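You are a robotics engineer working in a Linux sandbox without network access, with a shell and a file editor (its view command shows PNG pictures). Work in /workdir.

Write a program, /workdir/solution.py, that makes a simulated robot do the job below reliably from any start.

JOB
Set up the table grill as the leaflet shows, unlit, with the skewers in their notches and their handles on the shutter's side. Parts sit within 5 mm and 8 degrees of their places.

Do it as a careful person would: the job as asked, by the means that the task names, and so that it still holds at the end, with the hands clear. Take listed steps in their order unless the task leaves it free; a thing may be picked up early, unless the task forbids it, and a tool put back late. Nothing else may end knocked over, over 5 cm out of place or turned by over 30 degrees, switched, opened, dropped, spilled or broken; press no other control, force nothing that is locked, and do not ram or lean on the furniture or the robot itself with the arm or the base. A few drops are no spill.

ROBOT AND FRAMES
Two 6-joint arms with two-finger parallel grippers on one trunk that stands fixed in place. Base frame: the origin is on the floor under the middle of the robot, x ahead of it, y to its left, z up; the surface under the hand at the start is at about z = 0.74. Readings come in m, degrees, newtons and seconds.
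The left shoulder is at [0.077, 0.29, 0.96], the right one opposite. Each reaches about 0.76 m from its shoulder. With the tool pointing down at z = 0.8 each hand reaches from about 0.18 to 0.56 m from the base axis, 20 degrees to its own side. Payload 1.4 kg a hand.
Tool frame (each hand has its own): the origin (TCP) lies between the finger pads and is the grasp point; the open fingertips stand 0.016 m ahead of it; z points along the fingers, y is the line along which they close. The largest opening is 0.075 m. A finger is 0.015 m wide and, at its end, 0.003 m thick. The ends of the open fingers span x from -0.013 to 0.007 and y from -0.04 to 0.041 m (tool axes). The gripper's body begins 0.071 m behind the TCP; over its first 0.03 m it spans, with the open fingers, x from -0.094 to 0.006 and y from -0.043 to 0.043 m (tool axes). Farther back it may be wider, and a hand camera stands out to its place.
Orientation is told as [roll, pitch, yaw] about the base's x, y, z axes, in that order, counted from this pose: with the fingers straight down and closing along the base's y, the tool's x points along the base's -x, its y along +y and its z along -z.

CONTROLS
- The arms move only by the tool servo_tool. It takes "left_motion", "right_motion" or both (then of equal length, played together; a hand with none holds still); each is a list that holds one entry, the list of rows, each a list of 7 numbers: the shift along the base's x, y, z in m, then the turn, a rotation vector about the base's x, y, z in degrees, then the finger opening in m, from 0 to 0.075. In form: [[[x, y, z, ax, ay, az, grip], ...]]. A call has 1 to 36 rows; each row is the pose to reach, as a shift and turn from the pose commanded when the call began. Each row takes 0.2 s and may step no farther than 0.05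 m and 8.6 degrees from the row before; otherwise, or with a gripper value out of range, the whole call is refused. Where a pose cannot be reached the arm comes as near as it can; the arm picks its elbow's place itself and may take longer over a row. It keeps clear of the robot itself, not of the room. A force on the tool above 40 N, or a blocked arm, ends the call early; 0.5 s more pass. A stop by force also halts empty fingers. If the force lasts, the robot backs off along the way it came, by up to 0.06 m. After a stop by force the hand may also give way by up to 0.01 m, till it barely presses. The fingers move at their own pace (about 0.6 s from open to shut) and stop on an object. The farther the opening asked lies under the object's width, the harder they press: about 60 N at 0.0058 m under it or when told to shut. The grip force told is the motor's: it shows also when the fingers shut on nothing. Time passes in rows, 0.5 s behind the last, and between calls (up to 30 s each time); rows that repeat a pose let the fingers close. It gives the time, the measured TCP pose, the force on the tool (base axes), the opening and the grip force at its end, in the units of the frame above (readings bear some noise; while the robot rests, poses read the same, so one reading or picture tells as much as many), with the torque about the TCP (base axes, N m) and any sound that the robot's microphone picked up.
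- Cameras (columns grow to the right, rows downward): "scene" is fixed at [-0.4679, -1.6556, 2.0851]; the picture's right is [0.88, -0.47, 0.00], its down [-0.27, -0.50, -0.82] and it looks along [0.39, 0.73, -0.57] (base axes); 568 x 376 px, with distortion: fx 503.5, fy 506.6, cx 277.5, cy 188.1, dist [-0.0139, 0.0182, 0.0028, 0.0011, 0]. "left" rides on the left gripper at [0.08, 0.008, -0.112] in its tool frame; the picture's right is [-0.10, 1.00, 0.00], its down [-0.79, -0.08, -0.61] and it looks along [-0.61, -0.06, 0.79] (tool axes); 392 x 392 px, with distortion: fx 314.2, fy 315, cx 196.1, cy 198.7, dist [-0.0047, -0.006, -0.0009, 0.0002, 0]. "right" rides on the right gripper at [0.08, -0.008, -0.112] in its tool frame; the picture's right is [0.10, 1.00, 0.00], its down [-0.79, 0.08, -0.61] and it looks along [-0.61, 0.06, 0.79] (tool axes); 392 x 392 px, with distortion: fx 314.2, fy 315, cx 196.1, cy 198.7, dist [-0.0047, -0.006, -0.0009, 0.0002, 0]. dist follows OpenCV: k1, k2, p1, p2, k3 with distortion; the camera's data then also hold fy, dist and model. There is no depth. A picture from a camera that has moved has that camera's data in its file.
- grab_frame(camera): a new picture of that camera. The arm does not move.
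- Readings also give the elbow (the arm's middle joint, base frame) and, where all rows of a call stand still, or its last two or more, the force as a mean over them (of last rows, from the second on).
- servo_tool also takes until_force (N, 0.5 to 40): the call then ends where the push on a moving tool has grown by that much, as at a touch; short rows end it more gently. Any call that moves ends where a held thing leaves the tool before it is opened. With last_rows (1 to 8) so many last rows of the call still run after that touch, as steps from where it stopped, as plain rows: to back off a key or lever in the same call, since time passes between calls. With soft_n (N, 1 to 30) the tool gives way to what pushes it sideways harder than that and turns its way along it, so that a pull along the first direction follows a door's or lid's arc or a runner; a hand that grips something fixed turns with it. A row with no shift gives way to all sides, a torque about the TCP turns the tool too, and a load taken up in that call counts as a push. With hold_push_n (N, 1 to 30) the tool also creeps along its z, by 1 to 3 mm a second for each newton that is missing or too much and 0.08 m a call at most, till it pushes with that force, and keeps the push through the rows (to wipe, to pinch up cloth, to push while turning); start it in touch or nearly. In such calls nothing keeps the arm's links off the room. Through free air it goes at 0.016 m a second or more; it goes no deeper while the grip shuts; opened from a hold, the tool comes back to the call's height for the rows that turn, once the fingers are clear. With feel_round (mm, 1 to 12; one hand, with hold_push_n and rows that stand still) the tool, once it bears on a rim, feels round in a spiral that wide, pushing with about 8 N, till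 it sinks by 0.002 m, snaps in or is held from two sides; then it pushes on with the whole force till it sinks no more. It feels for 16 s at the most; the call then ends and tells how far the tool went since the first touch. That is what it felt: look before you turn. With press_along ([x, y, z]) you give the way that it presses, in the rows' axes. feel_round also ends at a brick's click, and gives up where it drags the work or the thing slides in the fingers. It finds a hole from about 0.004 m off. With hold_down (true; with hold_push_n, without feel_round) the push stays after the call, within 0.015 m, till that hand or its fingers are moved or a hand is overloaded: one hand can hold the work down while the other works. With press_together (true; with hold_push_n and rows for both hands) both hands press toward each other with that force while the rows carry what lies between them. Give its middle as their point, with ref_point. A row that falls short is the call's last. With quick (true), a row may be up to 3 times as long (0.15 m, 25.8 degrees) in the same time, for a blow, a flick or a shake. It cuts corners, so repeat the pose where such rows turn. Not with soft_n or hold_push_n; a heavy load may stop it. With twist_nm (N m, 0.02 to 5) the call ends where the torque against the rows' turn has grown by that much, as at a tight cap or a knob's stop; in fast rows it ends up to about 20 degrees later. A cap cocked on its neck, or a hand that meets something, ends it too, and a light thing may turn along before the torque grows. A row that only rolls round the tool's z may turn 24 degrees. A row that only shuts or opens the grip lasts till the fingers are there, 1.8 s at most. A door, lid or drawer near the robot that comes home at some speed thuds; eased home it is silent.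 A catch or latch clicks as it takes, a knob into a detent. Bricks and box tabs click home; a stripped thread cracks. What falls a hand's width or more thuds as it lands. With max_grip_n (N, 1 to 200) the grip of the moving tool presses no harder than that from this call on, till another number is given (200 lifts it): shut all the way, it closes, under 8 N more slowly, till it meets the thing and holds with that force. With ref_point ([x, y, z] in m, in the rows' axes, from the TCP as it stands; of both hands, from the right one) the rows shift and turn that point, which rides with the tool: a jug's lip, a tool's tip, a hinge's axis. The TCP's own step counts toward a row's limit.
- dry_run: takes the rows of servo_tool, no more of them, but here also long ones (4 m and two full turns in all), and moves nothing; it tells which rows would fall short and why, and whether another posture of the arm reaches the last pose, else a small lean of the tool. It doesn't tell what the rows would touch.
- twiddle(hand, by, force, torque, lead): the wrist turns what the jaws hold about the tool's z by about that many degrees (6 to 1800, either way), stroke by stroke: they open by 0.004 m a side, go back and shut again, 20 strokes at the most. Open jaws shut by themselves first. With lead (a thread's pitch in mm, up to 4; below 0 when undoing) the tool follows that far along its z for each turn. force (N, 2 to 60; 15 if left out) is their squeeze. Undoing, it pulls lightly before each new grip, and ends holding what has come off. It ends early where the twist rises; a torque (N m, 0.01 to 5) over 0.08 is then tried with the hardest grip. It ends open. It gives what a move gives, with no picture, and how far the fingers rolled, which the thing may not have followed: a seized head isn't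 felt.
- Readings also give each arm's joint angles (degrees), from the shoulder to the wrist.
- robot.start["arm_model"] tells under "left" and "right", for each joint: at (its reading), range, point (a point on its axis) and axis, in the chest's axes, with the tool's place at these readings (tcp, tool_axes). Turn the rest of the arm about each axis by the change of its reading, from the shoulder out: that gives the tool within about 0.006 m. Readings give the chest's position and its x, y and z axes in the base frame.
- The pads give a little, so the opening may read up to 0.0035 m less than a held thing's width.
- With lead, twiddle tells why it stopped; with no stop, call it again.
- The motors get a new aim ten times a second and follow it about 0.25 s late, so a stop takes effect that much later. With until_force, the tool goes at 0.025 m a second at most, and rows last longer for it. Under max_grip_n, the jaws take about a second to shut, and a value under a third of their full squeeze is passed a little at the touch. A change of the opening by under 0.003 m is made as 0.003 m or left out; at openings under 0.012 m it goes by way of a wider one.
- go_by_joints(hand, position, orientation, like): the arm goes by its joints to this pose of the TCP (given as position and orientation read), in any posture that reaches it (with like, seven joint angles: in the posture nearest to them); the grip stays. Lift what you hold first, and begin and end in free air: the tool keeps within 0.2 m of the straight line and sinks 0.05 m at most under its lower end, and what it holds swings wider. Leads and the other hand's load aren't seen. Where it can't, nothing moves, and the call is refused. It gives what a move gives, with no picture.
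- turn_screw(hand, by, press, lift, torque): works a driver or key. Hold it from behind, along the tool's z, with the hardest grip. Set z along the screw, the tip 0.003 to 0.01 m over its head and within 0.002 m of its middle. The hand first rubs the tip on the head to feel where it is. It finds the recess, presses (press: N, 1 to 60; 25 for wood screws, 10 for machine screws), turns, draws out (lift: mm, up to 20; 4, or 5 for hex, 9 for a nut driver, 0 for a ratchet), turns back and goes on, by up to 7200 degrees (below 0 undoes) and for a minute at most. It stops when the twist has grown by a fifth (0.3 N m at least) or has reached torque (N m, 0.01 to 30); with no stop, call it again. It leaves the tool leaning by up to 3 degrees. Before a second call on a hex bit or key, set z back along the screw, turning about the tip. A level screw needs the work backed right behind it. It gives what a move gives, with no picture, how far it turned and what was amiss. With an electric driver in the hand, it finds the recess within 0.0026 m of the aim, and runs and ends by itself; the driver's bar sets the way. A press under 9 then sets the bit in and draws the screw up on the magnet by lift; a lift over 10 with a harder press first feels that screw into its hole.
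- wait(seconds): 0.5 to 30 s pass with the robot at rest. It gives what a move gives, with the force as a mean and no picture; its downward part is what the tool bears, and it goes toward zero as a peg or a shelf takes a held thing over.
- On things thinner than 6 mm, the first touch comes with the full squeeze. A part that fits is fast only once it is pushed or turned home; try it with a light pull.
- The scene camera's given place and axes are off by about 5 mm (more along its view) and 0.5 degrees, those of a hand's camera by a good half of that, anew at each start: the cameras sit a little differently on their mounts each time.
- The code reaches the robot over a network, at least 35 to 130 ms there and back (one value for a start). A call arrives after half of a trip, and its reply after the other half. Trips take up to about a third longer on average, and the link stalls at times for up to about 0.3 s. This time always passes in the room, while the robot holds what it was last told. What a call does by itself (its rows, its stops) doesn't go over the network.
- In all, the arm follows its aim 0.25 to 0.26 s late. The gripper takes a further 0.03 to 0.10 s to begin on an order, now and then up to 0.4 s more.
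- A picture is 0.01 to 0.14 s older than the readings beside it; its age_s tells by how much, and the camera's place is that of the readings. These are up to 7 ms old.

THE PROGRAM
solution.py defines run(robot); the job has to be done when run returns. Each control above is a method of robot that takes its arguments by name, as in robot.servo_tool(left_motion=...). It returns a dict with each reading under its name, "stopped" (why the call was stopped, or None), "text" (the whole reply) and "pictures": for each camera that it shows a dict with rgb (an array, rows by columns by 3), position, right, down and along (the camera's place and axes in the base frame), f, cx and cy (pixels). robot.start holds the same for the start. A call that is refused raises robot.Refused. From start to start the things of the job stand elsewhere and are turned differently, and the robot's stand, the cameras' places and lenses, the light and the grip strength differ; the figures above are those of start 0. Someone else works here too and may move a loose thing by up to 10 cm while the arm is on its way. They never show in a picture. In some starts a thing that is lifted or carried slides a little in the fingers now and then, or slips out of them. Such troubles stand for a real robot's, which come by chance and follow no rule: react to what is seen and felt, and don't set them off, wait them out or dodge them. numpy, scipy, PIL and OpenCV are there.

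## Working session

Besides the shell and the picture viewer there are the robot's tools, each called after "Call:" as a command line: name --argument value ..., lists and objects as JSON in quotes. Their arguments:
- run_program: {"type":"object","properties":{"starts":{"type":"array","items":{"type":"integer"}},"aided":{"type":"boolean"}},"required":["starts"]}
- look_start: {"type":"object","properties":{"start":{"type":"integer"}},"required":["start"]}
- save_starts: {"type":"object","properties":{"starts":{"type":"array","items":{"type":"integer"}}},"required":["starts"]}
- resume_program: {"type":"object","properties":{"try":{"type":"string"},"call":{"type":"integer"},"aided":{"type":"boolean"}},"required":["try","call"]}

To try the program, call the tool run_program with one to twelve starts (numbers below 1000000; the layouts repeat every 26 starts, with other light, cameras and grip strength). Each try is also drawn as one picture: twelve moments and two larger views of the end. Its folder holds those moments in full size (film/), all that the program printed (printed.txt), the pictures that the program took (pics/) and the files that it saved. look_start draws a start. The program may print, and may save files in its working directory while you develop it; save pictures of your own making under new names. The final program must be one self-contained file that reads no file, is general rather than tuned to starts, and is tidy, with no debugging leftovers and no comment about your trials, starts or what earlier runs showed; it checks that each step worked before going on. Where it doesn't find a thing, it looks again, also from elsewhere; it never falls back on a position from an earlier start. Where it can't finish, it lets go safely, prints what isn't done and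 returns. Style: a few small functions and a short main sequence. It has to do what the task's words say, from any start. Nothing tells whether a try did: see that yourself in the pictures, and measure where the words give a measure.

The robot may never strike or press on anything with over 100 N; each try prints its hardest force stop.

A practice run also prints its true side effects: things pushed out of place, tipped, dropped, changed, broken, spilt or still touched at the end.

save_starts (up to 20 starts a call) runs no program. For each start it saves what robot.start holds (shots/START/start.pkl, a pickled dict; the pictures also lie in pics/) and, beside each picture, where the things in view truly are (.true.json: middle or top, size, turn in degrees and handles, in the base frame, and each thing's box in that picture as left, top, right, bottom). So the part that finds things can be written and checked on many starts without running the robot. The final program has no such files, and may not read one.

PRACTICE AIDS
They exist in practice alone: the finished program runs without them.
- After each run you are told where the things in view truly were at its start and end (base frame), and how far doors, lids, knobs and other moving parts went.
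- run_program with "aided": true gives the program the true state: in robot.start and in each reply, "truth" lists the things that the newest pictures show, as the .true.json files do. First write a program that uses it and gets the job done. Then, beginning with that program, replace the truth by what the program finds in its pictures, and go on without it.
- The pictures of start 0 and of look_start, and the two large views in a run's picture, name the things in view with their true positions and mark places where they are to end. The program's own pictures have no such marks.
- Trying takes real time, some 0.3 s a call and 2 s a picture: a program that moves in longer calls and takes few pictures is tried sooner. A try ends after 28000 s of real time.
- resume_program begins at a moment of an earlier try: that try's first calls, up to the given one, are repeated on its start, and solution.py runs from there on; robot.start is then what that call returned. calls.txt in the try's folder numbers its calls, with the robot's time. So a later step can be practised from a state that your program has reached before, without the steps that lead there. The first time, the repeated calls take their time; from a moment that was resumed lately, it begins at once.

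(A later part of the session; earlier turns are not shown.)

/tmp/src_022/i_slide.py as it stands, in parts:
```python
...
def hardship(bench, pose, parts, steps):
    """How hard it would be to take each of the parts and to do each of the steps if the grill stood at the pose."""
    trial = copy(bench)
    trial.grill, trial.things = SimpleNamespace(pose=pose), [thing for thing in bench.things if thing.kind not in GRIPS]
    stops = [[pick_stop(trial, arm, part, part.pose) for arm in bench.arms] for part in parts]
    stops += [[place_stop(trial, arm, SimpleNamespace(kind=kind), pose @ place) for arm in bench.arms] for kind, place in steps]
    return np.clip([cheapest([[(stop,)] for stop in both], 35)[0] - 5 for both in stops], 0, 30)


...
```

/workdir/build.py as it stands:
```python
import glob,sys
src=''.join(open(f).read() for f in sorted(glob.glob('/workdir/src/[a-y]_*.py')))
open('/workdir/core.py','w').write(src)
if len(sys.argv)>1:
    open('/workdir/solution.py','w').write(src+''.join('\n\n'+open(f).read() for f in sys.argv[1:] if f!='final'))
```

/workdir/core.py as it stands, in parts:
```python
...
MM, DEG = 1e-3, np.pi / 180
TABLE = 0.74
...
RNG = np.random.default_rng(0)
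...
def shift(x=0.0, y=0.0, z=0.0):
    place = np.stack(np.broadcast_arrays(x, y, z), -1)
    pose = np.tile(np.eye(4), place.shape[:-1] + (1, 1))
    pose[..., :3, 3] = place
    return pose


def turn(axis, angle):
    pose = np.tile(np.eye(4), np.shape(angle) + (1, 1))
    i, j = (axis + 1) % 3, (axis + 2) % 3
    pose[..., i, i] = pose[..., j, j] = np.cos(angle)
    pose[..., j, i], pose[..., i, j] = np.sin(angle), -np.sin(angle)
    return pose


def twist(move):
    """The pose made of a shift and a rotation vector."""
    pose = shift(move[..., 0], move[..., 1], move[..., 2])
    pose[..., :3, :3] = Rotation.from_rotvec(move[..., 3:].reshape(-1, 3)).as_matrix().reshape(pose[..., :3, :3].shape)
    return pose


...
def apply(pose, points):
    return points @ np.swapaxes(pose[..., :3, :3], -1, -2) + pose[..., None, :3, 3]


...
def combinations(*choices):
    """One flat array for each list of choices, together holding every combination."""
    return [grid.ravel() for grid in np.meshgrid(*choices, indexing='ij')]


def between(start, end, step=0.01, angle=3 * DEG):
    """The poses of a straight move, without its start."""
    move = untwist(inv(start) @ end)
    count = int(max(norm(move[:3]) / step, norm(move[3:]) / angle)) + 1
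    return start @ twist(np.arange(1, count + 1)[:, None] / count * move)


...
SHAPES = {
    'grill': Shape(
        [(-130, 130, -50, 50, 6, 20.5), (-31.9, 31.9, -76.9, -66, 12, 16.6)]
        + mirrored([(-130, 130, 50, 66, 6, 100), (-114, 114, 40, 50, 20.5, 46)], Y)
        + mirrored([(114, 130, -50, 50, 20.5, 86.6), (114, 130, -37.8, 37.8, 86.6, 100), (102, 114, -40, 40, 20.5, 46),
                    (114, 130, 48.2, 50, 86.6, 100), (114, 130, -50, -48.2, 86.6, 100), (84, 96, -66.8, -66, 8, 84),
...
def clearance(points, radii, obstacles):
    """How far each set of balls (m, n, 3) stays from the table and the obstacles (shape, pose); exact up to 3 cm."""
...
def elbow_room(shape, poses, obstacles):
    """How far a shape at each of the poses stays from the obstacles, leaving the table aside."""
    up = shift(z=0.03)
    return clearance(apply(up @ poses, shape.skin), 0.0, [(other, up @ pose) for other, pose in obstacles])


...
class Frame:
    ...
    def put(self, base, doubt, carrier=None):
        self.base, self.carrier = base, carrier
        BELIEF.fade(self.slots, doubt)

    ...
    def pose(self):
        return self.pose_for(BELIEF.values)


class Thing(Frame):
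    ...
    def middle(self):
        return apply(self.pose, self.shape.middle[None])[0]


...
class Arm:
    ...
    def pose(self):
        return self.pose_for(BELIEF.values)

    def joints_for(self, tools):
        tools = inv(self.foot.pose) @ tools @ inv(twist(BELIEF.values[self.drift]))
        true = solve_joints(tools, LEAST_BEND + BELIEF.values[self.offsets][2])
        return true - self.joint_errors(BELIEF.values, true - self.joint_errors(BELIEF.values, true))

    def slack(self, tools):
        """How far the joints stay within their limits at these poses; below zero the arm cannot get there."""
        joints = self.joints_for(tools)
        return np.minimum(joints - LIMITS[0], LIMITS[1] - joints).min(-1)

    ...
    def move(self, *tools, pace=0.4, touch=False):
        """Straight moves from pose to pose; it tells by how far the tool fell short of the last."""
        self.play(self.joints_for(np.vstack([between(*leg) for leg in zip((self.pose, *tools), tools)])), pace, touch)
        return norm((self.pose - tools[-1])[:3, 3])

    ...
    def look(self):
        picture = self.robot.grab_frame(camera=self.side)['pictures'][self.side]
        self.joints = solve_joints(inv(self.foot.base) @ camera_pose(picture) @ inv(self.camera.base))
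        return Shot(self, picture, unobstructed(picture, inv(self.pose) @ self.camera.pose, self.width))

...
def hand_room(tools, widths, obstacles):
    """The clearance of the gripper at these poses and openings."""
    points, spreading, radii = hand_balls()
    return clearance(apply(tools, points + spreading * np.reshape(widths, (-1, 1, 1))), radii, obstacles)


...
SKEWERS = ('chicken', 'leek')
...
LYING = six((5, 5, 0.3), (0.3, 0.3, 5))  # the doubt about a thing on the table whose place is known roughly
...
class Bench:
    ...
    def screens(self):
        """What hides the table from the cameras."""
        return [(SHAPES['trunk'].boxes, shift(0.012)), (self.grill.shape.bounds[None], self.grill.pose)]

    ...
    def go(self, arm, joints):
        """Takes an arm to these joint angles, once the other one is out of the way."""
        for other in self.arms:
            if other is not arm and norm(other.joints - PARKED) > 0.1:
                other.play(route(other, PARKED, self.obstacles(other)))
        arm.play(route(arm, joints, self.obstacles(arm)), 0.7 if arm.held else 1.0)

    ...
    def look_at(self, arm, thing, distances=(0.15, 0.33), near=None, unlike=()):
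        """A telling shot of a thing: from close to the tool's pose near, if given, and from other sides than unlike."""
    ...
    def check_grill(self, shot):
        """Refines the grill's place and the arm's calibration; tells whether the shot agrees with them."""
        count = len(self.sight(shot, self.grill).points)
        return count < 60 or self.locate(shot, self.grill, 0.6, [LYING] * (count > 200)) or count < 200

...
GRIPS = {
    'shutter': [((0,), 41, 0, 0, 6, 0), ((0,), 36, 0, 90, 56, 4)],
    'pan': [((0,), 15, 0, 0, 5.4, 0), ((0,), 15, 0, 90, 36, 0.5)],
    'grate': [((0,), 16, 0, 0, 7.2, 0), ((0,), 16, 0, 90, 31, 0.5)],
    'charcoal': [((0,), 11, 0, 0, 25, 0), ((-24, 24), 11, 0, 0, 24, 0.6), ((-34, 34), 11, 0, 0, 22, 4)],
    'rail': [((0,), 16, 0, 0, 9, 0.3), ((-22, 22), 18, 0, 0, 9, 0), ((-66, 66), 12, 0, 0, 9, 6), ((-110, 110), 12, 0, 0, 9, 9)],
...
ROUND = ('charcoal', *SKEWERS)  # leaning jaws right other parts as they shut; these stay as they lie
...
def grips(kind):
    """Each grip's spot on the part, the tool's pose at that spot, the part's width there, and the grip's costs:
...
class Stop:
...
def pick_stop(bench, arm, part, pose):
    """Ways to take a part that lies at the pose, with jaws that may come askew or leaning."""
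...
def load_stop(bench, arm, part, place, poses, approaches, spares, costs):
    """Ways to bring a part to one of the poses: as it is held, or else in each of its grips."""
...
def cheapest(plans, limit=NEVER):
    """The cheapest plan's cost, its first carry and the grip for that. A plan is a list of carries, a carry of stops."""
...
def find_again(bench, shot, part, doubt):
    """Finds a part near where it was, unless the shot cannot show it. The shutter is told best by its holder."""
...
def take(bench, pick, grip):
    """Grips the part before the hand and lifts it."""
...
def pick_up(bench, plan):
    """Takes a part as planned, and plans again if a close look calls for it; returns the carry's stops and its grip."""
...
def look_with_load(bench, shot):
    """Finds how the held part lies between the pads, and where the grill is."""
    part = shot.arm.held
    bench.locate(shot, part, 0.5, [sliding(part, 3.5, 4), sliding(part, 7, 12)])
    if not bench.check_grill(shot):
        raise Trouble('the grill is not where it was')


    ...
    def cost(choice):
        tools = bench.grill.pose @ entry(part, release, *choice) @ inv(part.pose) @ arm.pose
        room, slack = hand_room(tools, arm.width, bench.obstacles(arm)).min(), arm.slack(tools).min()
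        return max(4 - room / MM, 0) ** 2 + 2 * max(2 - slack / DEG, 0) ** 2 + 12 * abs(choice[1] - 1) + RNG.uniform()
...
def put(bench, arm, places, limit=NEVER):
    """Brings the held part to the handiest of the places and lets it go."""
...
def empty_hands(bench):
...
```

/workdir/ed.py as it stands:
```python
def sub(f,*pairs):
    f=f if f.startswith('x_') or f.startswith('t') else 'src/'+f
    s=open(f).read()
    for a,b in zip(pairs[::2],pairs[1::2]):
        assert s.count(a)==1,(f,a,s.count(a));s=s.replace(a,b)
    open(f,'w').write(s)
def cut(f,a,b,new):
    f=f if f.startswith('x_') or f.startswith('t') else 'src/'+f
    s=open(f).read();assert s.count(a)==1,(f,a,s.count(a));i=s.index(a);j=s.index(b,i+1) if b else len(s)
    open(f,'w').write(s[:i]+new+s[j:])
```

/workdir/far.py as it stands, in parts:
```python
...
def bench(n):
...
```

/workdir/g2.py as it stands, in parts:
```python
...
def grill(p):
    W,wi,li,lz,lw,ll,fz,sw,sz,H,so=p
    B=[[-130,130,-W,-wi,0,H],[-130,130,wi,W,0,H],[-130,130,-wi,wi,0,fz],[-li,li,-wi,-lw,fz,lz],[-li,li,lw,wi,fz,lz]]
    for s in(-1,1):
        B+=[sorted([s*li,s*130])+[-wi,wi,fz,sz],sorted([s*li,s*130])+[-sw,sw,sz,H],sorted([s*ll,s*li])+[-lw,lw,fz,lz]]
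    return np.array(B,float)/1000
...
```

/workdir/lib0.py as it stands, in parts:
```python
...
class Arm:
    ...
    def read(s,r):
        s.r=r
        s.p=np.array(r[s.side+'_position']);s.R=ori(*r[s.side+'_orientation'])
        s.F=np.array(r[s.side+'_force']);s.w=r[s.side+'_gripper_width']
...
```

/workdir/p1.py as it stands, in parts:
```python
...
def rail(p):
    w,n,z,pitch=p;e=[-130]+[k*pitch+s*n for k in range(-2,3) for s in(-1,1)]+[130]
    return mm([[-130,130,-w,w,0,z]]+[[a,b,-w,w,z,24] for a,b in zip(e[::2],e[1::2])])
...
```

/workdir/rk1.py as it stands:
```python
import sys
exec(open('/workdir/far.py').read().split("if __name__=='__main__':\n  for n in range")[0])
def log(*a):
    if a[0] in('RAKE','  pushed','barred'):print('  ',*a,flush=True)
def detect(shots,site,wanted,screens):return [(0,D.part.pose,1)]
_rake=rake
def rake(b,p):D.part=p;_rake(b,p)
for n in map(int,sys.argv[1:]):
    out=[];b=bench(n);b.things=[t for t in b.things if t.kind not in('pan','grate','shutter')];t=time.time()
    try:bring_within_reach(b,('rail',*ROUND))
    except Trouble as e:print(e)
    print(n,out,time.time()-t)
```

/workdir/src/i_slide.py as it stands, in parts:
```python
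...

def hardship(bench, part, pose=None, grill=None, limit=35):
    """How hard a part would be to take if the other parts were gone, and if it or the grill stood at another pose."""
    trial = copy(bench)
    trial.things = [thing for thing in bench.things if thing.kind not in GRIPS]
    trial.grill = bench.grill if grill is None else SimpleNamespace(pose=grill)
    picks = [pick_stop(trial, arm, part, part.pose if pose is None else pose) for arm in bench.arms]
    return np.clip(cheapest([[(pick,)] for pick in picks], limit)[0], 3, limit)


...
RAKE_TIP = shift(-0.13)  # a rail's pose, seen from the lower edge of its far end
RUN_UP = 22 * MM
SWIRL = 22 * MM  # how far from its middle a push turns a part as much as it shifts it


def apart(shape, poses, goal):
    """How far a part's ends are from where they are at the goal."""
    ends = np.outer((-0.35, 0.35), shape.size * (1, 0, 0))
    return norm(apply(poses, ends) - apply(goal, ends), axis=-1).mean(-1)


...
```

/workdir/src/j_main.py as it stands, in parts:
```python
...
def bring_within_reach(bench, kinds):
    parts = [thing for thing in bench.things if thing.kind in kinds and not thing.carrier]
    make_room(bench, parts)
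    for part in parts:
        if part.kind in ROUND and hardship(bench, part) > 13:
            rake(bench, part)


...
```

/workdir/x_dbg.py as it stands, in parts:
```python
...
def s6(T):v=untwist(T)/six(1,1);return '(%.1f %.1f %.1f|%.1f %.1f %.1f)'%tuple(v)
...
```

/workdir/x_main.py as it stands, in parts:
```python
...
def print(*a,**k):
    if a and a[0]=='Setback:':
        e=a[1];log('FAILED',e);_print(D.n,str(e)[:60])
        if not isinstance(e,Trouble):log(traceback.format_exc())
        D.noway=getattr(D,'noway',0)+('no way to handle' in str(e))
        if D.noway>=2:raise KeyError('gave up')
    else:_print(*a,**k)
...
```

```bash
cd /workdir; export OMP_NUM_THREADS=1; cat > /tmp/e.py <<'EOF'
from ed import *
cut('i_slide.py','def apart(shape',None,'''def apart(shape, poses, goals):
    """How far a part's ends are, at each of the poses, from where they are at the nearest goal."""
    ends = np.outer((-0.35, 0.35), shape.size * (1, 0, 0))
    return norm(apply(poses, ends)[:, None] - apply(goals, ends), axis=-1).mean(-1).min(-1)


def easy_poses(bench, part):
    """The nearest poses to which a part can slide and in which it is easy to take."""
    spots, holds, widths, costs, _ = grips(part.kind)
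    moves, rows = RNG.normal(size=(3, 60000)), RNG.choice(np.flatnonzero(costs < 3.5), 60000)
    poses = shift(*0.07 * moves[:2]) @ part.pose @ turn(Z, 40 * DEG * moves[2])
    tools, obstacles = shift(z=4 * MM) @ poses @ (spots @ holds)[rows], bench.obstacles(bench.arms[0], part)
    good = np.flatnonzero(np.max([arm.slack(tools) for arm in bench.arms], 0) > 6 * DEG)[:4000]
    poses = poses[good[hand_room(tools[good], widths[rows[good]] + 8 * MM, obstacles) > 4 * MM]]
    poses = poses[np.argsort(apart(part.shape, poses, part.pose[None]))[:150]]
    return poses[[elbow_room(part.shape, between(part.pose, pose, 0.02, 15 * DEG), obstacles).min() > 0 for pose in poses]][:12]


def pushes(bench, part):
    """The pushes that do most to make a part easy to take: where each ends, its way, the part's pose then, and a cost."""
    (low, high), side, goals = part.shape.bounds[X], part.shape.size[Y] / 2, easy_poses(bench, part)
    spots = [(low, 0, 0), (high, 0, np.pi)] + [(x * MM, sign * side, -sign * np.pi / 2)
                                               for sign in (-1, 1) for x in (-30, -16, -7, 0, 7, 16, 30)]
    spot, slant, length = combinations(range(len(spots)), (-0.4, 0, 0.4), (0.015, 0.03, 0.05))
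    x, y, heading = np.array(spots)[spot].T + np.outer((0, 0, 1), slant)
    ways, lever = np.c_[np.cos(heading), np.sin(heading), 0 * x], x * np.sin(heading) - y * np.cos(heading)
    travel = length / (1 + (lever / SWIRL) ** 2)
    poses = part.pose @ twist(np.c_[ways * travel[:, None], 0 * x, 0 * x, travel * lever / SWIRL ** 2])
    gains = (apart(part.shape, part.pose[None], goals) - apart(part.shape, poses, goals)) * (1 - abs(slant) / 2)
    gains *= elbow_room(part.shape, poses, bench.obstacles(bench.arms[0], part)) > 0
    best = np.argsort(-gains)[:min(np.sum(gains > 0), 24)]
    ends = apply(part.pose, np.c_[x, y, 0 * x + 7 * MM] + ways * length[:, None])
    strokes = ways @ part.pose[:3, :3].T * (length + RUN_UP)[:, None]
    return Pushes(ends[best], strokes[best], poses[best], 3 * np.log(gains.max() / gains[best]))


def rake_stop(bench, arm, rail, choice):
    """Ways to make one of the pushes with the tip of a rail."""
    which, swing, slope, roll, flip = combinations(range(len(choice.ends)), range(-90, 91, 15), (12, 22, 34, 48, 62), (-35, 0, 35), (0, 180))
    ends, backs = choice.ends[which], -choice.strokes[which]
    heading = np.arctan2(*(ends - arm.foot.base[:3, 3])[:, 1::-1].T) + swing * DEG
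    poses = shift(*ends.T) @ turn(Z, heading) @ turn(Y, slope * DEG) @ turn(X, roll * DEG) @ RAKE_TIP @ turn(Z, flip * DEG)
    good = np.arange(len(poses))
    for share in (1, 0.5, 0):
        obstacles = [(shape, pose) for shape, pose in bench.obstacles(arm, rail) if share == 1 or shape is not SHAPES[choice.kind]]
        good = good[elbow_room(rail.shape, shift(*share * backs[good].T) @ poses[good], obstacles) > 5 * MM]
    costs = choice.costs[which] + (roll / 35) ** 2
    stop = load_stop(bench, arm, rail, poses[0], poses[good], backs[good], 0 * good, costs[good])
    stop.outcomes = choice.poses[which[good]]
    return stop


def rake(bench, part):
    """Draws a part to where it can be taken, with the tip of a rail."""
    def plan():
        picks = [pick_stop(bench, arm, rail, rail.pose) for rail in bench.things for arm in bench.arms
                 if rail.kind == 'rail' and not rail.carrier]
        return cheapest([[(pick, stops[pick.arm])] for pick in picks])[1:]
    choice = pushes(bench, part)
    stops = {arm: rake_stop(bench, arm, next(thing for thing in bench.things if thing.kind == 'rail'), choice) for arm in bench.arms}
    pick, end, grip = pick_up(bench, plan)
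    log('RAKE', part.kind, s6(part.pose), pick.arm.side, pick.least[grip], end.least[grip], s6(inv(pick.part.pose) @ pick.arm.pose))
    for _ in range(12):
        stroke(bench, pick.arm, part)
        if hardship(bench, part, limit=8) < 8:
            break
    empty_hands(bench)


def stroke(bench, arm, part):
    """One push with the rake, and a look at where the part has got to."""
    def plan():
        _, (stop,), _ = cheapest([[(rake_stop(bench, arm, arm.held, choice),)]])
        tool, back, _ = stop.best(0)
        return shift(*back) @ tool, tool, stop.outcomes[stop.costs[0].argmin()]
    choice, over = pushes(bench, part), shift(z=0.04)
    bench.go(arm, arm.joints_for(over @ plan()[0]))
    look_with_load(bench, arm.look())
    start, end, outcome = plan()
    bench.go(arm, arm.joints_for(over @ start))
    arm.move(start)
    arm.move(end, pace=0.15)
    log('  pushed', (end - start)[:3, 3] * 1000, 'to', s6(outcome), 'rail', arm.held.pose[:3, X] * 100)
    arm.move(over @ shift(*0.2 * (start - end)[:3, 3]) @ end)
    part.put(outcome, LYING)
    shot = bench.look_at(arm, part, (0.2, 0.35))
    bench.check_grill(shot)
    found = np.array([pose for _, pose, _ in detect([shot], bench.site, [part.kind] * 4, bench.screens())])
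    part.put(found[apart(part.shape, found, outcome[None]).argmin()], LYING)
    find_again(bench, shot, part, LYING / 8)
''')
sub('i_slide.py','''SWIRL = 22 * MM  # how far from its middle a push turns a part as much as it shifts it
''','''SWIRL = 22 * MM  # how far from its middle a push turns a part as much as it shifts it
Pushes = namedtuple('Pushes', 'kind ends strokes poses costs')
''','return Pushes(ends','return Pushes(part.kind, ends')
EOF
PYTHONPATH=. python /tmp/e.py; python build.py; timeout 550 python rk1.py 16 23 8
```

```text
   barred 1Traceback (most recent call last):
  File "/workdir/rk1.py", line 10, in <module>
    try:bring_within_reach(b,('rail',*ROUND))
        ~~~~~~~~~~~~~~~~~~^^^^^^^^^^^^^^^^^^^
  File "<string>", line 1663, in bring_within_reach
  File "/workdir/rk1.py", line 7, in rake
    def rake(b,p):D.part=p;_rake(b,p)
                           ~~~~~^^^^^
  File "<string>", line 1617, in rake
  File "<string>", line 1587, in pushes
  File "<string>", line 1562, in apart
    return umr_minimum(a, axis, None, out, keepdims, initial, where)
ValueError: zero-size array to reduction operation minimum which has no identity
```

```bash
cd /workdir; export OMP_NUM_THREADS=1; cat > rk3.py <<'EOF'
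import sys
exec(open('/workdir/far.py').read().split("if __name__=='__main__':\n  for n in range")[0])
def log(*a):pass
n,kind=int(sys.argv[1]),sys.argv[2]
b=bench(n);b.things=[t for t in b.things if t.kind not in('pan','grate','shutter')]
part=max((t for t in b.things if t.kind==kind),key=lambda t:t.middle[0]);t=time.time();bench=b
print(s6(part.pose))
spots, holds, widths, costs, _ = grips(part.kind)
moves, rows = RNG.normal(size=(3, 60000)), RNG.choice(np.flatnonzero(costs < 3.5), 60000)
poses = shift(*0.07 * moves[:2]) @ part.pose @ turn(Z, 40 * DEG * moves[2])
tools, obstacles = shift(z=4 * MM) @ poses @ (spots @ holds)[rows], bench.obstacles(bench.arms[0], part)
good = np.flatnonzero(np.max([arm.slack(tools) for arm in bench.arms], 0) > 6 * DEG)[:4000];print(len(good))
poses = poses[good[hand_room(tools[good], widths[rows[good]] + 8 * MM, obstacles) > 4 * MM]];print(len(poses))
poses = poses[np.argsort(apart(part.shape, poses, part.pose[None]))[:150]]
for p in poses[:25]:print(s6(p),elbow_room(part.shape, between(part.pose, p, 0.02, 15 * DEG), obstacles).min()*1000)
EOF
python rk3.py 16 charcoal;python rk3.py 16 leek
```

```text
(751.0 72.0 740.0|0.0 0.0 142.0)
1009
4
(628.8 149.2 740.0|0.0 0.0 134.9) -1.6275560488171434
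(600.7 139.2 740.0|0.0 0.0 134.4) -7.916676515641596
(531.2 95.0 740.0|0.0 0.0 121.8) -7.724035386621198
(436.4 106.9 740.0|0.0 0.0 134.8) -7.929968610173852
(784.3 257.3 740.0|0.0 0.0 106.0)
1521
9
(730.7 220.5 740.0|0.0 0.0 141.1) -1.0660425586960196
(753.9 303.8 740.0|0.0 0.0 148.6) 5.037914830524579
(749.4 297.0 740.0|0.0 0.0 156.2) 1.2264819336068422
(712.2 227.7 740.0|0.0 0.0 155.4) -8.299999999999995
(693.9 221.0 740.0|0.0 0.0 164.3) -8.299999999999995
(722.7 345.7 740.0|0.0 0.0 160.9) 0.4602561244304859
(663.2 174.8 740.0|0.0 0.0 117.7) -7.453959221059337
(625.5 363.7 740.0|-0.0 -0.0 -167.9) -1.0660425586960196
(563.8 347.6 740.0|0.0 0.0 95.6) -9.599999999999952
```

```bash
cd /workdir; export OMP_NUM_THREADS=1; cat > rk3.py <<'EOF'
import sys
exec(open('/workdir/far.py').read().split("if __name__=='__main__':\n  for n in range")[0])
def log(*a):pass
n,kind=int(sys.argv[1]),sys.argv[2]
b=bench(n);b.things=[t for t in b.things if t.kind not in('pan','grate','shutter')]
part=max((t for t in b.things if t.kind==kind),key=lambda t:t.middle[0]);t=time.time();bench=b
print(s6(part.pose))
spots, holds, widths, costs, _ = grips(part.kind)
N=100000
moves, rows = RNG.normal(size=(3, N)), RNG.choice(np.flatnonzero((costs < 3.5)&(holds[:,X,Z]>0.55)), N)
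poses = shift(*0.07 * moves[:2]) @ part.pose @ turn(Z, 40 * DEG * moves[2])
tools, obstacles = shift(z=5 * MM) @ poses @ (spots @ holds)[rows], bench.obstacles(bench.arms[0], part)
good = np.flatnonzero(np.max([arm.slack(tools) for arm in bench.arms], 0) > 3 * DEG);print(len(good),time.time()-t)
good=good[np.argsort(apart(part.shape, poses[good], part.pose[None]))][:4000]
poses = poses[good[hand_room(tools[good], widths[rows[good]] + 8 * MM, obstacles) > 4 * MM]];print(len(poses),time.time()-t)
k=0
for i,p in enumerate(poses):
    r=elbow_room(part.shape, between(part.pose, p, 0.02, 15 * DEG), obstacles).min()*1000
    if r>0:
        print(i,s6(p),r,hardship(b,part,p,limit=12));k+=1
        if k>7:break
EOF
python rk3.py 16 charcoal;python rk3.py 23 charcoal;python rk3.py 16 leek;python rk3.py 8 chicken
```

```text
(751.0 72.0 740.0|0.0 0.0 142.0)
6632 0.2122807502746582
19 1.404919147491455
(763.0 41.0 740.0|0.0 0.0 73.0)
2902 0.16762900352478027
33 1.0661160945892334
1 (680.1 -95.5 740.0|0.0 0.0 44.7) 1.7252309663555176 3.0
3 (702.3 -107.9 740.0|0.0 0.0 28.7) 11.868826226788826 3.0
4 (687.8 -102.4 740.0|0.0 0.0 45.7) 6.937068026352476 3.0
8 (693.2 -131.5 740.0|0.0 0.0 45.5) 19.32114103323463 3.0
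15 (673.2 -149.2 740.0|0.0 0.0 36.6) 13.152589924790156 3.0
17 (673.1 -153.0 740.0|0.0 0.0 -5.6) 2.752728746996315 3.0
20 (709.4 -179.3 740.0|0.0 0.0 -20.4) 19.44181381330515 3.0
22 (637.2 -152.3 740.0|0.0 0.0 48.8) 1.5750761765937482 3.0
(784.3 257.3 740.0|0.0 0.0 106.0)
3629 0.26541948318481445
87 0.8287811279296875
0 (763.2 223.6 740.0|0.0 0.0 149.9) 0.9000000000000188 4.1970115
2 (753.1 261.2 740.0|0.0 0.0 162.3) 0.9000000000000188 3.2828405
3 (771.8 278.9 740.0|0.0 0.0 164.6) 2.5225339296344322 4.0387363
4 (750.7 256.3 740.0|0.0 0.0 168.6) 0.9000000000000188 3.0
6 (753.1 280.5 740.0|0.0 0.0 165.2) 0.9000000000000188 3.2828405
9 (770.2 300.0 740.0|0.0 0.0 164.7) 1.7395372713729016 4.070985
10 (763.3 299.7 740.0|0.0 0.0 170.4) 1.402550870429285 3.2828405
12 (743.7 309.9 740.0|0.0 0.0 153.1) 1.911344111751423 3.654555
(752.7 141.2 740.0|0.0 0.0 -81.0)
5197 0.205704927444458
29 0.953899621963501
```

```bash
cd /workdir; export OMP_NUM_THREADS=1; cat > /tmp/e.py <<'EOF'
from ed import *
cut('i_slide.py','def easy_poses','def pushes','''def easy_poses(bench, part):
    """The nearest poses to which a part can slide and in which it is easy to take."""
    spots, holds, widths, costs, _ = grips(part.kind)
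    (x, y, yaw), plain = RNG.uniform(-1, 1, (3, 300000)), (costs < 3.5) & (holds[:, X, Z] > 0.55) & (abs(holds[:, Y, Z]) < 0.1)
    poses, rows = shift(0.1 * x - 0.05, 0.25 * y ** 3) @ part.pose @ turn(Z, yaw * np.pi / 2), RNG.choice(np.flatnonzero(plain), len(x))
    tools, obstacles = shift(z=5 * MM) @ poses @ (spots @ holds)[rows], bench.obstacles(bench.arms[0], part)
    good = np.flatnonzero(np.max([arm.slack(tools) for arm in bench.arms], 0) > 3 * DEG)
    for share in np.linspace(1, 0.2, 9):
        middles = part.middle + share * (poses[good] - part.pose)[:, None, :3, 3] + (0, 0, MM)
        good = good[clearance(middles, 0.0, obstacles) > 11 * MM]
    good = good[np.argsort(apart(part.shape, poses[good], part.pose[None]))[:3000]]
    good = good[hand_room(tools[good], widths[rows[good]] + 8 * MM, obstacles) > 4 * MM]
    return poses[good[elbow_room(part.shape, poses[good], obstacles) > 2 * MM][:20]]


''')
EOF
PYTHONPATH=. python /tmp/e.py; python build.py; cat > rk3.py <<'EOF'
import sys
exec(open('/workdir/far.py').read().split("if __name__=='__main__':\n  for n in range")[0])
def log(*a):pass
for n,kind in((16,'charcoal'),(23,'charcoal'),(16,'leek'),(8,'chicken')):
    b=bench(n);b.things=[t for t in b.things if t.kind not in('pan','grate','shutter')]
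    part=max((t for t in b.things if t.kind==kind),key=lambda t:t.middle[0]);t=time.time()
    P=easy_poses(b,part);print(n,kind,s6(part.pose),len(P),time.time()-t)
    for p in P[::4]:print('   ',s6(p),hardship(b,part,p,limit=12))
EOF
python rk3.py
```

```text
16 charcoal (751.0 72.0 740.0|0.0 0.0 142.0) 0 1.5337955951690674
23 charcoal (763.0 41.0 740.0|0.0 0.0 73.0) 20 1.396780252456665
    (698.1 -85.3 740.0|0.0 0.0 50.2) 3.0
    (709.1 -104.9 740.0|0.0 0.0 8.7) 3.1515818
    (708.5 -107.3 740.0|0.0 0.0 20.6) 3.0
    (731.0 -114.9 740.0|0.0 0.0 6.4) 3.0
    (735.0 -116.7 740.0|0.0 0.0 2.5) 3.0
16 leek (784.3 257.3 740.0|0.0 0.0 106.0) 3 1.2444758415222168
    (760.6 287.2 740.0|0.0 0.0 160.7) 3.0
8 chicken (752.7 141.2 740.0|0.0 0.0 -81.0) 20 1.0094733238220215
    (765.0 325.8 740.0|0.0 0.0 -7.0) 3.0
    (730.9 345.9 740.0|0.0 0.0 -2.1) 3.0
    (742.2 354.0 740.0|0.0 0.0 2.4) 3.0
    (723.9 354.8 740.0|0.0 0.0 -0.1) 3.0
    (720.8 357.6 740.0|-0.0 -0.0 -167.6) 3.0
```

```bash
cd /workdir; export OMP_NUM_THREADS=1; cat > /tmp/e.py <<'EOF'
from ed import *
sub('i_slide.py','''    good = good[np.argsort(apart(part.shape, poses[good], part.pose[None]))[:3000]]
    good = good[hand_room(tools[good], widths[rows[good]] + 8 * MM, obstacles) > 4 * MM]
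    return poses[good[elbow_room(part.shape, poses[good], obstacles) > 2 * MM][:20]]
''','''    poses = np.vstack([poses[some[(elbow_room(part.shape, poses[some], obstacles) > 0) & (
        hand_room(tools[some], widths[rows[some]] + 8 * MM, obstacles) > 4 * MM)]] for some in np.array_split(good, 20)])
    return poses[np.argsort(apart(part.shape, poses, part.pose[None]))[:20]]
''')
EOF
PYTHONPATH=. python /tmp/e.py; python build.py; python rk3.py
```

```text
16 charcoal (751.0 72.0 740.0|0.0 0.0 142.0) 0 1.7130820751190186
23 charcoal (763.0 41.0 740.0|0.0 0.0 73.0) 20 2.3751585483551025
    (698.1 -85.3 740.0|0.0 0.0 50.2) 3.0
    (709.1 -104.9 740.0|0.0 0.0 8.7) 3.1515818
    (708.5 -107.3 740.0|0.0 0.0 20.6) 3.0
    (731.0 -114.9 740.0|0.0 0.0 6.4) 3.0
    (735.0 -116.7 740.0|0.0 0.0 2.5) 3.0
16 leek (784.3 257.3 740.0|0.0 0.0 106.0) 20 1.9392924308776855
    (756.0 256.6 740.0|0.0 0.0 155.2) 3.2828405
    (750.1 283.8 740.0|0.0 0.0 152.3) 3.2828405
    (747.7 282.2 740.0|0.0 0.0 156.2) 3.5438902
    (743.9 268.0 740.0|0.0 0.0 169.8) 3.0
    (759.8 313.0 740.0|0.0 0.0 161.5) 3.0
8 chicken (752.7 141.2 740.0|0.0 0.0 -81.0) 20 1.5173161029815674
    (757.1 288.7 740.0|0.0 0.0 -18.6) 3.0
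    (746.7 326.8 740.0|0.0 0.0 -8.0) 3.5153704
    (749.6 338.4 740.0|-0.0 -0.0 -159.6) 3.0
    (740.4 352.6 740.0|0.0 0.0 -12.5) 3.0
    (719.8 352.5 740.0|0.0 0.0 7.0) 3.0
```

```bash
cd /workdir; export OMP_NUM_THREADS=1; cat > rk4.py <<'EOF'
import sys
exec(open('/workdir/far.py').read().split("if __name__=='__main__':\n  for n in range")[0])
def log(*a):pass
b=bench(16);b.things=[t for t in b.things if t.kind not in('pan','grate','shutter')]
part=max((t for t in b.things if t.kind=='charcoal'),key=lambda t:t.middle[0])
print(s6(b.grill.pose),[(t.kind,s6(t.pose)) for t in b.things if t.kind in('leaflet','platter')])
ob=b.obstacles(b.arms[0],part)
for x in np.arange(.82,.66,-.02):
    print('%.2f'%x,(clearance(np.array([[[x,y,part.middle[2]+MM]] for y in np.arange(.3,-.25,-.04)]),0.0,ob)*1000))
for x,y,a in((.72,-.15,10),(.70,-.12,20),(.72,.16,170),(.73,.15,160),(.74,.18,160)):print(x,y,a,hardship(b,part,shift(x,y,TABLE)@turn(Z,a*DEG),limit=15))
b=bench(8);b.things=[t for t in b.things if t.kind not in('pan','grate','shutter')]
part=max((t for t in b.things if t.kind=='chicken'),key=lambda t:t.middle[0]);ob=b.obstacles(b.arms[0],part)
print(s6(b.grill.pose),[(t.kind,s6(t.pose)) for t in b.things if t.kind in('leaflet','platter')])
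for x,y in((.753,.141),(.74,.141),(.74,.18),(.75,.2),(.75,.25)):
  print(x,y,[(a,round(float(hardship(b,part,p:=shift(x,y,TABLE)@turn(Z,a*DEG),limit=15)),1),round(1000*elbow_room(part.shape,p[None],ob)[0])) for a in(-120,-105,-81,-65,-50,-35)])
EOF
python rk4.py
```

```text
(616.4 -37.0 740.0|0.0 0.0 -90.0) [('platter', '(580.0 230.0 740.0|0.0 0.0 -88.0)'), ('leaflet', '(831.4 -73.0 740.0|-23.5 23.5 -87.8)')]
0.82 [12.5   12.5   12.5    8.485 12.5   12.5   12.5   12.5   12.5   12.5   12.5   12.5   12.5   12.5  ]
0.80 [12.5    1.411  3.211  1.74  12.5   12.5   12.5   12.5   12.5   12.5   12.5   12.5   12.5   12.5  ]
0.78 [ 6.025 -7.655  1.007 12.5   12.5   12.5   12.5   12.5   12.5   12.5   12.5   12.5   12.5   12.5  ]
0.76 [10.022  8.239 12.5   12.5   12.5   12.5   12.5   12.5   12.5   12.5   12.5   12.5   12.5   12.5  ]
0.74 [12.5 12.5 12.5 12.5 12.5 12.5 12.5 12.5 12.5 12.5 12.5 12.5 12.5 12.5]
0.72 [12.5   11.849 10.571  9.327 10.869 12.5   12.5   12.5   12.5   12.5   12.5   12.5   12.5   12.5  ]
0.70 [ 5.782  6.746  7.842  8.5    4.5   12.5   12.5   12.5   12.5   12.5   12.5   12.5   12.5   12.5  ]
0.68 [ 8.5  8.5  8.5  8.5  4.5  7.  -2.4 -2.4 -2.4 -2.4 -2.4 -2.4 12.5 12.5]
0.72 -0.15 10 15.0
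0.7 -0.12 20 15.0
0.72 0.16 170 3.261663
0.73 0.15 160 3.0
0.74 0.18 160 3.9052353
(616.4 -37.0 740.0|0.0 0.0 -90.0) [('platter', '(586.0 225.0 740.0|0.0 0.0 -90.0)'), ('leaflet', '(801.4 -19.0 740.0|-23.5 23.5 -87.8)')]
0.753 0.141 [(-120, 15.0, 14), (-105, 15.0, 20), (-81, 14.1, 17), (-65, 11.6, 0), (-50, 12.0, -8), (-35, 6.4, 1)]
0.74 0.141 [(-120, 15.0, 5), (-105, 15.0, 9), (-81, 15.0, 4), (-65, 15.0, -2), (-50, 8.0, -9), (-35, 7.0, -2)]
0.74 0.18 [(-120, 15.0, -1), (-105, 15.0, 4), (-81, 15.0, 4), (-65, 15.0, -3), (-50, 7.1, -9), (-35, 5.9, -9)]
0.75 0.2 [(-120, 15.0, 1), (-105, 15.0, 14), (-81, 14.1, 14), (-65, 11.3, 0), (-50, 8.0, -6), (-35, 6.3, -9)]
0.75 0.25 [(-120, 15.0, 1), (-105, 15.0, 14), (-81, 14.1, 16), (-65, 10.9, 2), (-50, 7.8, 0), (-35, 6.3, 0)]
```

```bash
cd /workdir; export OMP_NUM_THREADS=1; cat > /tmp/e.py <<'EOF'
from ed import *
sub('i_slide.py','(costs < 3.5) & (holds','(costs < 6) & (holds')
sub('i_slide.py','> 3 * DEG)\n    for share','> 2 * DEG)\n    for share')
EOF
PYTHONPATH=. python /tmp/e.py; python build.py; python rk3.py;  timeout 500 python rk1.py 16 23 8
```

```text
16 charcoal (751.0 72.0 740.0|0.0 0.0 142.0) 1 2.389273166656494
    (720.6 -173.9 740.0|-0.0 -0.0 -132.6) 6.1381273
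23 charcoal (763.0 41.0 740.0|0.0 0.0 73.0) 20 2.3209550380706787
    (693.5 -77.4 740.0|0.0 0.0 51.4) 3.0299456
    (693.1 -83.4 740.0|0.0 0.0 50.9) 3.0
    (693.0 -88.1 740.0|0.0 0.0 43.2) 3.0
    (719.1 -103.5 740.0|0.0 0.0 42.2) 3.0
    (712.8 -105.6 740.0|0.0 0.0 37.6) 3.0
16 leek (784.3 257.3 740.0|0.0 0.0 106.0) 20 4.254417181015015
    (746.5 257.8 740.0|0.0 0.0 149.3) 4.370543
    (753.4 263.5 740.0|0.0 0.0 156.3) 3.0
    (744.6 257.3 740.0|0.0 0.0 167.6) 3.0
    (749.3 272.1 740.0|0.0 0.0 171.4) 3.0
    (747.7 275.5 740.0|0.0 0.0 172.7) 3.0
8 chicken (752.7 141.2 740.0|0.0 0.0 -81.0) 20 1.6771790981292725
    (762.5 262.2 740.0|0.0 0.0 -16.0) 3.286684
    (740.3 336.6 740.0|0.0 0.0 -7.0) 3.0
    (726.2 347.5 740.0|0.0 0.0 9.0) 3.0
    (719.9 359.6 740.0|0.0 0.0 -4.7) 3.0
    (726.5 363.1 740.0|0.0 0.0 7.7) 3.0
   barred 1
   RAKE charcoal (751.0 72.0 740.0|0.0 0.0 142.0) left 0.0 1.6977129 (22.5 0.0 29.0|-0.0 180.0 0.0)Traceback (most recent call last):
  File "/workdir/rk1.py", line 10, in <module>
    try:bring_within_reach(b,('rail',*ROUND))
        ~~~~~~~~~~~~~~~~~~^^^^^^^^^^^^^^^^^^^
  File "<string>", line 1666, in bring_within_reach
  File "/workdir/rk1.py", line 7, in rake
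    def rake(b,p):D.part=p;_rake(b,p)
                           ~~~~~^^^^^
  File "<string>", line 1625, in rake
  File "<string>", line 1637, in stroke
  File "<string>", line 1590, in pushes
  File "<string>", line 1562, in apart
    return umr_minimum(a, axis, None, out, keepdims, initial, where)
ValueError: zero-size array to reduction operation minimum which has no identity
```

```bash
cd /workdir; export OMP_NUM_THREADS=1; timeout 550 python far.py
```

```text
0 0.47 
1 0.52 chicken inf r0.617 a122
2 0.47 
3 0.52 leek 7.2 r0.644 a104
4 0.47 
5 0.52 
6 0.47 
7 0.52 
8 0.62 leek 6.5 r0.627 a96 | chicken 14.1 r0.704 a110
9 0.52 leek 6.8 r0.629 a82
10 0.47 
11 0.52 charcoal inf r0.662 a133 | leek 6.9 r0.603 a116
12 0.42 
13 0.57 chicken 7.1 r0.656 a78
14 0.39 
15 0.52 charcoal inf r0.632 a62
16 0.62 charcoal inf r0.728 a160 | leek inf r0.731 a110
17 0.47 leek 6.8 r0.646 a82
18 0.57 
19 0.47 
20 0.47 
21 0.47 
22 0.43 
23 0.62 charcoal inf r0.749 a93 | leek inf r0.716 a111
24 0.52 charcoal inf r0.621 a120
25 0.47 
```

```bash
cd /workdir; export OMP_NUM_THREADS=1; cat > /tmp/e.py <<'EOF'
from ed import *
sub('i_slide.py','.mean(-1).min(-1)','.mean(-1).min(-1, initial=1)')
sub('j_main.py','''    for part in parts:
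        if part.kind in ROUND and hardship(bench, part) > 13:
            rake(bench, part)
''','''    far = [part for part in parts if part.kind in ROUND and hardship(bench, part, limit=10) == 10]
    for part in sorted(far, key=lambda part: apart(part.shape, part.pose[None], easy_poses(bench, part))[0]):
        rake(bench, part)
''')
EOF
PYTHONPATH=. python /tmp/e.py; python build.py; timeout 580 python rk1.py 16 23 8
```

```text
   barred 1
   RAKE leek (784.3 257.3 740.0|0.0 0.0 106.0) left 1.265625 1.7659428 (-29.4 0.0 26.1|0.0 135.0 -0.0)
     pushed [-69.211 -19.846   0.   ] to (767.5 252.5 740.0|0.0 0.0 168.1) rail [ 78.642 -49.113 -37.461]Traceback (most recent call last):
  File "/workdir/rk1.py", line 10, in <module>
    try:bring_within_reach(b,('rail',*ROUND))
        ~~~~~~~~~~~~~~~~~~^^^^^^^^^^^^^^^^^^^
  File "<string>", line 1666, in bring_within_reach
  File "/workdir/rk1.py", line 7, in rake
    def rake(b,p):D.part=p;_rake(b,p)
                           ~~~~~^^^^^
  File "<string>", line 1621, in rake
  File "<string>", line 1601, in rake_stop
IndexError: arrays used as indices must be of integer (or boolean) type
```

```bash
cd /workdir; export OMP_NUM_THREADS=1; cat > rk4.py <<'EOF'
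import sys
exec(open('/workdir/far.py').read().split("if __name__=='__main__':\n  for n in range")[0])
def log(*a):pass
b=bench(16);b.things=[t for t in b.things if t.kind not in('pan','grate','shutter')]
part=max((t for t in b.things if t.kind=='charcoal'),key=lambda t:t.middle[0])
leek=max((t for t in b.things if t.kind=='leek'),key=lambda t:t.middle[0]);leek.put(shift(.7675,.2525,TABLE)@turn(Z,168*DEG),LYING)
ob=b.obstacles(b.arms[0],part)
for x in(.76,.745,.73,.715):
  for y in(.19,.16,.13,.1):
    print(x,y,[(a,round(float(hardship(b,part,p:=shift(x,y,TABLE)@turn(Z,a*DEG),limit=10)),1),round(1000*elbow_room(part.shape,p[None],ob)[0])) for a in(125,140,155,170)])
EOF
python rk4.py
```

```text
0.76 0.19 [(125, 8.2, 15), (140, 5.3, 13), (155, 3.9, 8), (170, 3.0, 6)]
0.76 0.16 [(125, 8.5, 19), (140, 6.6, 12), (155, 4.5, 7), (170, 5.2, 5)]
0.76 0.13 [(125, 10.0, 18), (140, 6.9, 11), (155, 7.3, 7), (170, 6.6, 6)]
0.76 0.1 [(125, 10.0, 20), (140, 10.0, 19), (155, 10.0, 20), (170, 10.0, 27)]
0.745 0.19 [(125, 7.7, 6), (140, 6.1, -1), (155, 4.6, -1), (170, 4.0, -1)]
0.745 0.16 [(125, 8.3, 5), (140, 6.5, -1), (155, 4.8, -1), (170, 3.7, -1)]
0.745 0.13 [(125, 7.5, 4), (140, 4.3, -1), (155, 3.0, -1), (170, 3.0, -1)]
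0.745 0.1 [(125, 10.0, 9), (140, 7.8, 9), (155, 8.0, 17), (170, 10.0, 21)]
0.73 0.19 [(125, 8.4, -1), (140, 4.9, -1), (155, 3.0, -1), (170, 3.0, -1)]
0.73 0.16 [(125, 8.4, -1), (140, 4.8, -1), (155, 3.0, -1), (170, 3.0, -1)]
0.73 0.13 [(125, 5.7, -1), (140, 3.2, -1), (155, 3.6, -1), (170, 6.7, -1)]
0.73 0.1 [(125, 8.1, 3), (140, 9.5, 8), (155, 5.4, 15), (170, 10.0, 9)]
0.715 0.19 [(125, 9.7, -2), (140, 4.8, -2), (155, 3.4, -2), (170, 3.5, -2)]
0.715 0.16 [(125, 6.6, -2), (140, 5.2, -2), (155, 3.6, -2), (170, 4.3, -2)]
0.715 0.13 [(125, 5.7, -1), (140, 3.2, -1), (155, 3.0, -2), (170, 3.8, -2)]
0.715 0.1 [(125, 5.7, 1), (140, 6.1, 7), (155, 7.7, 9), (170, 10.0, 1)]
```

```bash
cd /workdir; export OMP_NUM_THREADS=1; cat >> rk4.py <<'EOF'
spots, holds, widths, costs, _ = grips(part.kind)
p=shift(.76,.18,TABLE)@turn(Z,165*DEG)
c,(st,),g=cheapest([[(pick_stop(b,b.arms[0],part,p),)]]);tool=st.best(g)[0]
print(c,s6(spots[g]),holds[g][:3,Z],s6(inv(p@spots[g]@holds[g])@tool),b.arms[0].slack(tool[None])/DEG,hand_room(tool[None],.033,ob))
plain=np.flatnonzero((costs < 6) & (holds[:, X, Z] > 0.55) & (abs(holds[:, Y, Z]) < 0.1))
T=shift(z=.005)@p@(spots@holds)[plain]
for r,s,h in zip(plain,b.arms[0].slack(T)/DEG,hand_room(T,.033,ob)*1000):
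    if s>-4:print(s6(spots[r]),holds[r][:3,Z]*100,round(s,1),round(h,1))
EOF
python rk4.py | tail -n +17
```

```text
11.574509 (24.0 0.0 11.0|0.0 0.0 180.0) [ 0.707  0.242 -0.664] (-2.2 4.2 -2.9|13.3 -6.8 13.3) [2.241] [0.002]
(0.0 0.0 11.0|0.0 0.0 180.0) [ 81.915  -9.96  -56.486] -3.2 -8.6
(0.0 0.0 11.0|0.0 0.0 180.0) [ 57.358   0.    -81.915] -3.2 8.7
(0.0 0.0 11.0|0.0 0.0 180.0) [ 64.279   0.    -76.604] -3.2 8.6
(0.0 0.0 11.0|0.0 0.0 180.0) [ 70.711   0.    -70.711] -3.2 6.8
(0.0 0.0 11.0|0.0 0.0 180.0) [ 76.604   0.    -64.279] -3.2 -4.8
(0.0 0.0 11.0|0.0 0.0 180.0) [ 81.915   0.    -57.358] -3.2 -8.9
(0.0 0.0 11.0|0.0 0.0 180.0) [ 81.915   9.96  -56.486] -3.2 -9.2
(-24.0 0.0 11.0|0.0 0.0 180.0) [ 81.915  -9.96  -56.486] -3.2 -3.7
(-24.0 0.0 11.0|0.0 0.0 180.0) [ 57.358   0.    -81.915] -3.2 8.7
(-24.0 0.0 11.0|0.0 0.0 180.0) [ 64.279   0.    -76.604] -3.2 8.6
(-24.0 0.0 11.0|0.0 0.0 180.0) [ 70.711   0.    -70.711] -3.2 8.6
(-24.0 0.0 11.0|0.0 0.0 180.0) [ 76.604   0.    -64.279] -3.2 8.1
(-24.0 0.0 11.0|0.0 0.0 180.0) [ 81.915   0.    -57.358] -3.2 -3.6
(-24.0 0.0 11.0|0.0 0.0 180.0) [ 81.915   9.96  -56.486] -3.2 -3.7
(24.0 0.0 11.0|0.0 0.0 180.0) [ 81.915  -9.96  -56.486] 12.7 -25.4
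(24.0 0.0 11.0|0.0 0.0 180.0) [ 57.358   0.    -81.915] -3.2 8.7
(24.0 0.0 11.0|0.0 0.0 180.0) [ 64.279   0.    -76.604] -3.2 8.6
(24.0 0.0 11.0|0.0 0.0 180.0) [ 70.711   0.    -70.711] -3.2 2.2
(24.0 0.0 11.0|0.0 0.0 180.0) [ 76.604   0.    -64.279] 2.4 -11.5
(24.0 0.0 11.0|0.0 0.0 180.0) [ 81.915   0.    -57.358] 15.2 -25.3
(24.0 0.0 11.0|0.0 0.0 180.0) [ 81.915   9.96  -56.486] 17.0 -25.4
(-34.0 0.0 11.0|0.0 0.0 180.0) [ 57.358   0.    -81.915] -3.2 8.7
(-34.0 0.0 11.0|0.0 0.0 180.0) [ 64.279   0.    -76.604] -3.2 8.6
(-34.0 0.0 11.0|0.0 0.0 180.0) [ 70.711   0.    -70.711] -3.2 8.6
(-34.0 0.0 11.0|0.0 0.0 180.0) [ 76.604   0.    -64.279] -3.2 1.4
(-34.0 0.0 11.0|0.0 0.0 180.0) [ 81.915   0.    -57.358] -3.2 -6.8
(34.0 0.0 11.0|0.0 0.0 180.0) [ 57.358   0.    -81.915] -3.2 7.3
(34.0 0.0 11.0|0.0 0.0 180.0) [ 64.279   0.    -76.604] -3.2 7.4
(34.0 0.0 11.0|0.0 0.0 180.0) [ 70.711   0.    -70.711] -3.2 2.2
(34.0 0.0 11.0|0.0 0.0 180.0) [ 76.604   0.    -64.279] 11.0 -11.5
(34.0 0.0 11.0|0.0 0.0 180.0) [ 81.915   0.    -57.358] 21.4 -25.3
```

```bash
cd /workdir; export OMP_NUM_THREADS=1; cat > /tmp/e.py <<'EOF'
from ed import *
sub('i_slide.py','''    """How hard a part would be to take if the other parts were gone, and if it or the grill stood at another pose."""
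    trial = copy(bench)
    trial.things = [thing for thing in bench.things if thing.kind not in GRIPS]
''','''    """How hard a part will be to take when its turn comes, if need be with the grill at another pose."""
    trial, gone = copy(bench), list(GRIPS)[:None if part.kind in SKEWERS else list(GRIPS).index(part.kind) + 1]
    trial.things = [thing for thing in bench.things if thing.kind not in gone and not thing.carrier]
''','def hardship(bench, part, pose=None, grill=None, limit=35)','def hardship(bench, part, grill=None, limit=35)',
'part, part.pose if pose is None else pose) for arm','part, part.pose) for arm',
'shift(0.1 * x - 0.05, 0.25 * y ** 3)','shift(0.1 * x - 0.05, 0.33 * y * abs(y))')
EOF
PYTHONPATH=. python /tmp/e.py; python build.py; sed -i 's/,hardship(b,part,p,limit=12))/)/' rk3.py; python rk3.py; timeout 480 python rk1.py 16 23 8
```

```text
16 charcoal (751.0 72.0 740.0|0.0 0.0 142.0) 20 2.208885431289673
    (728.4 -172.3 740.0|-0.0 -0.0 -134.4)
    (743.8 -192.2 740.0|-0.0 -0.0 -154.6)
    (712.0 -195.3 740.0|-0.0 -0.0 -139.5)
    (749.8 -199.6 740.0|-0.0 -0.0 -151.8)
    (717.8 -201.1 740.0|-0.0 -0.0 -161.0)
23 charcoal (763.0 41.0 740.0|0.0 0.0 73.0) 20 2.1004927158355713
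    (712.8 -73.2 740.0|0.0 0.0 46.4)
    (704.9 -85.6 740.0|0.0 0.0 45.0)
    (720.3 -98.2 740.0|0.0 0.0 23.2)
    (695.9 -96.4 740.0|0.0 0.0 53.8)
    (710.6 -106.4 740.0|0.0 0.0 35.5)
16 leek (784.3 257.3 740.0|0.0 0.0 106.0) 20 2.7959420680999756
    (754.4 258.0 740.0|0.0 0.0 154.2)
    (744.8 283.4 740.0|0.0 0.0 153.1)
    (752.4 300.4 740.0|0.0 0.0 163.9)
    (744.6 315.2 740.0|0.0 0.0 168.8)
    (748.6 319.1 740.0|0.0 0.0 177.7)
8 chicken (752.7 141.2 740.0|0.0 0.0 -81.0) 20 1.1461703777313232
    (756.5 284.4 740.0|0.0 0.0 -21.3)
    (757.1 323.9 740.0|0.0 0.0 6.8)
    (728.2 341.8 740.0|0.0 0.0 -19.4)
    (735.9 345.8 740.0|-0.0 -0.0 -166.1)
    (732.6 354.8 740.0|0.0 0.0 3.6)
   barred 0
   RAKE leek (784.3 257.3 740.0|0.0 0.0 106.0) left 1.265625 1.6363673 (-29.4 0.0 26.1|0.0 135.0 -0.0)
     pushed [-69.211 -19.846   0.   ] to (767.5 252.5 740.0|0.0 0.0 168.1) rail [ 78.642 -49.113 -37.461]
   RAKE charcoal (751.0 72.0 740.0|0.0 0.0 142.0) left 0.5625 1.1030555 (-27.1 0.0 27.8|-0.0 150.0 0.0)
     pushed [-18.734 -69.52    0.   ] to (738.1 24.0 740.0|0.0 0.0 151.3) rail [ 15.175 -96.631 -20.791]
     pushed [ -5.236 -51.736   0.   ] to (735.1 -5.7 740.0|0.0 0.0 156.9) rail [ 11.304 -97.159 -20.791]
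no way to handle the rail
16 ['rai l1.3', 'rai l0.6'] 56.903290033340454
   barred 0
   RAKE leek (769.0 257.3 740.0|0.0 0.0 107.0) left 0.390625 2.103817 (-26.2 0.0 28.2|0.0 155.0 -0.0)
     pushed [-49.728 -15.203   0.   ] to (750.3 251.5 740.0|0.0 0.0 144.2) rail [ 65.884 -72.298 -20.791]
   RAKE charcoal (763.0 41.0 740.0|0.0 0.0 73.0) left 7.308629 3.8495212 (-71.9 0.0 21.3|173.9 -0.0 46.6)
     pushed [  7.424 -71.616   0.   ] to (766.3 9.2 740.0|0.0 0.0 10.4) rail [ 40.707 -88.942 -20.791]
no way to look at the charcoal
23 ['rai l0.4', 'rai l7.3'] 76.80974173545837
   barred 0
   RAKE chicken (752.7 141.2 740.0|0.0 0.0 -81.0) left 1.5625 0.0 (-30.1 0.0 25.5|0.0 130.0 -0.0)
     pushed [-11.263  71.114   0.   ] to (744.8 190.6 740.0|0.0 0.0 -81.0) rail [ 70.245 -68.069 -20.791]
     pushed [-11.263  71.114   0.   ] to (737.0 240.0 740.0|0.0 0.0 -81.0) rail [ 91.217 -16.617 -37.461]
     pushed [-5.788 36.544  0.   ] to (734.7 254.8 740.0|0.0 0.0 -81.0) rail [ 91.537 -14.752 -37.461]Traceback (most recent call last):
  File "/workdir/rk1.py", line 10, in <module>
    try:bring_within_reach(b,('rail',*ROUND))
        ~~~~~~~~~~~~~~~~~~^^^^^^^^^^^^^^^^^^^
  File "<string>", line 1666, in bring_within_reach
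  File "/workdir/rk1.py", line 7, in rake
    def rake(b,p):D.part=p;_rake(b,p)
                           ~~~~~^^^^^
  File "<string>", line 1625, in rake
  File "<string>", line 1638, in stroke
  File "<string>", line 1634, in plan
  File "<string>", line 1609, in rake_stop
  File "<string>", line 1190, in load_stop
  File "<string>", line 1135, in __init__
    return umr_minimum(a, axis, None, out, keepdims, initial, where)
ValueError: zero-size array to reduction operation minimum which has no identity
```

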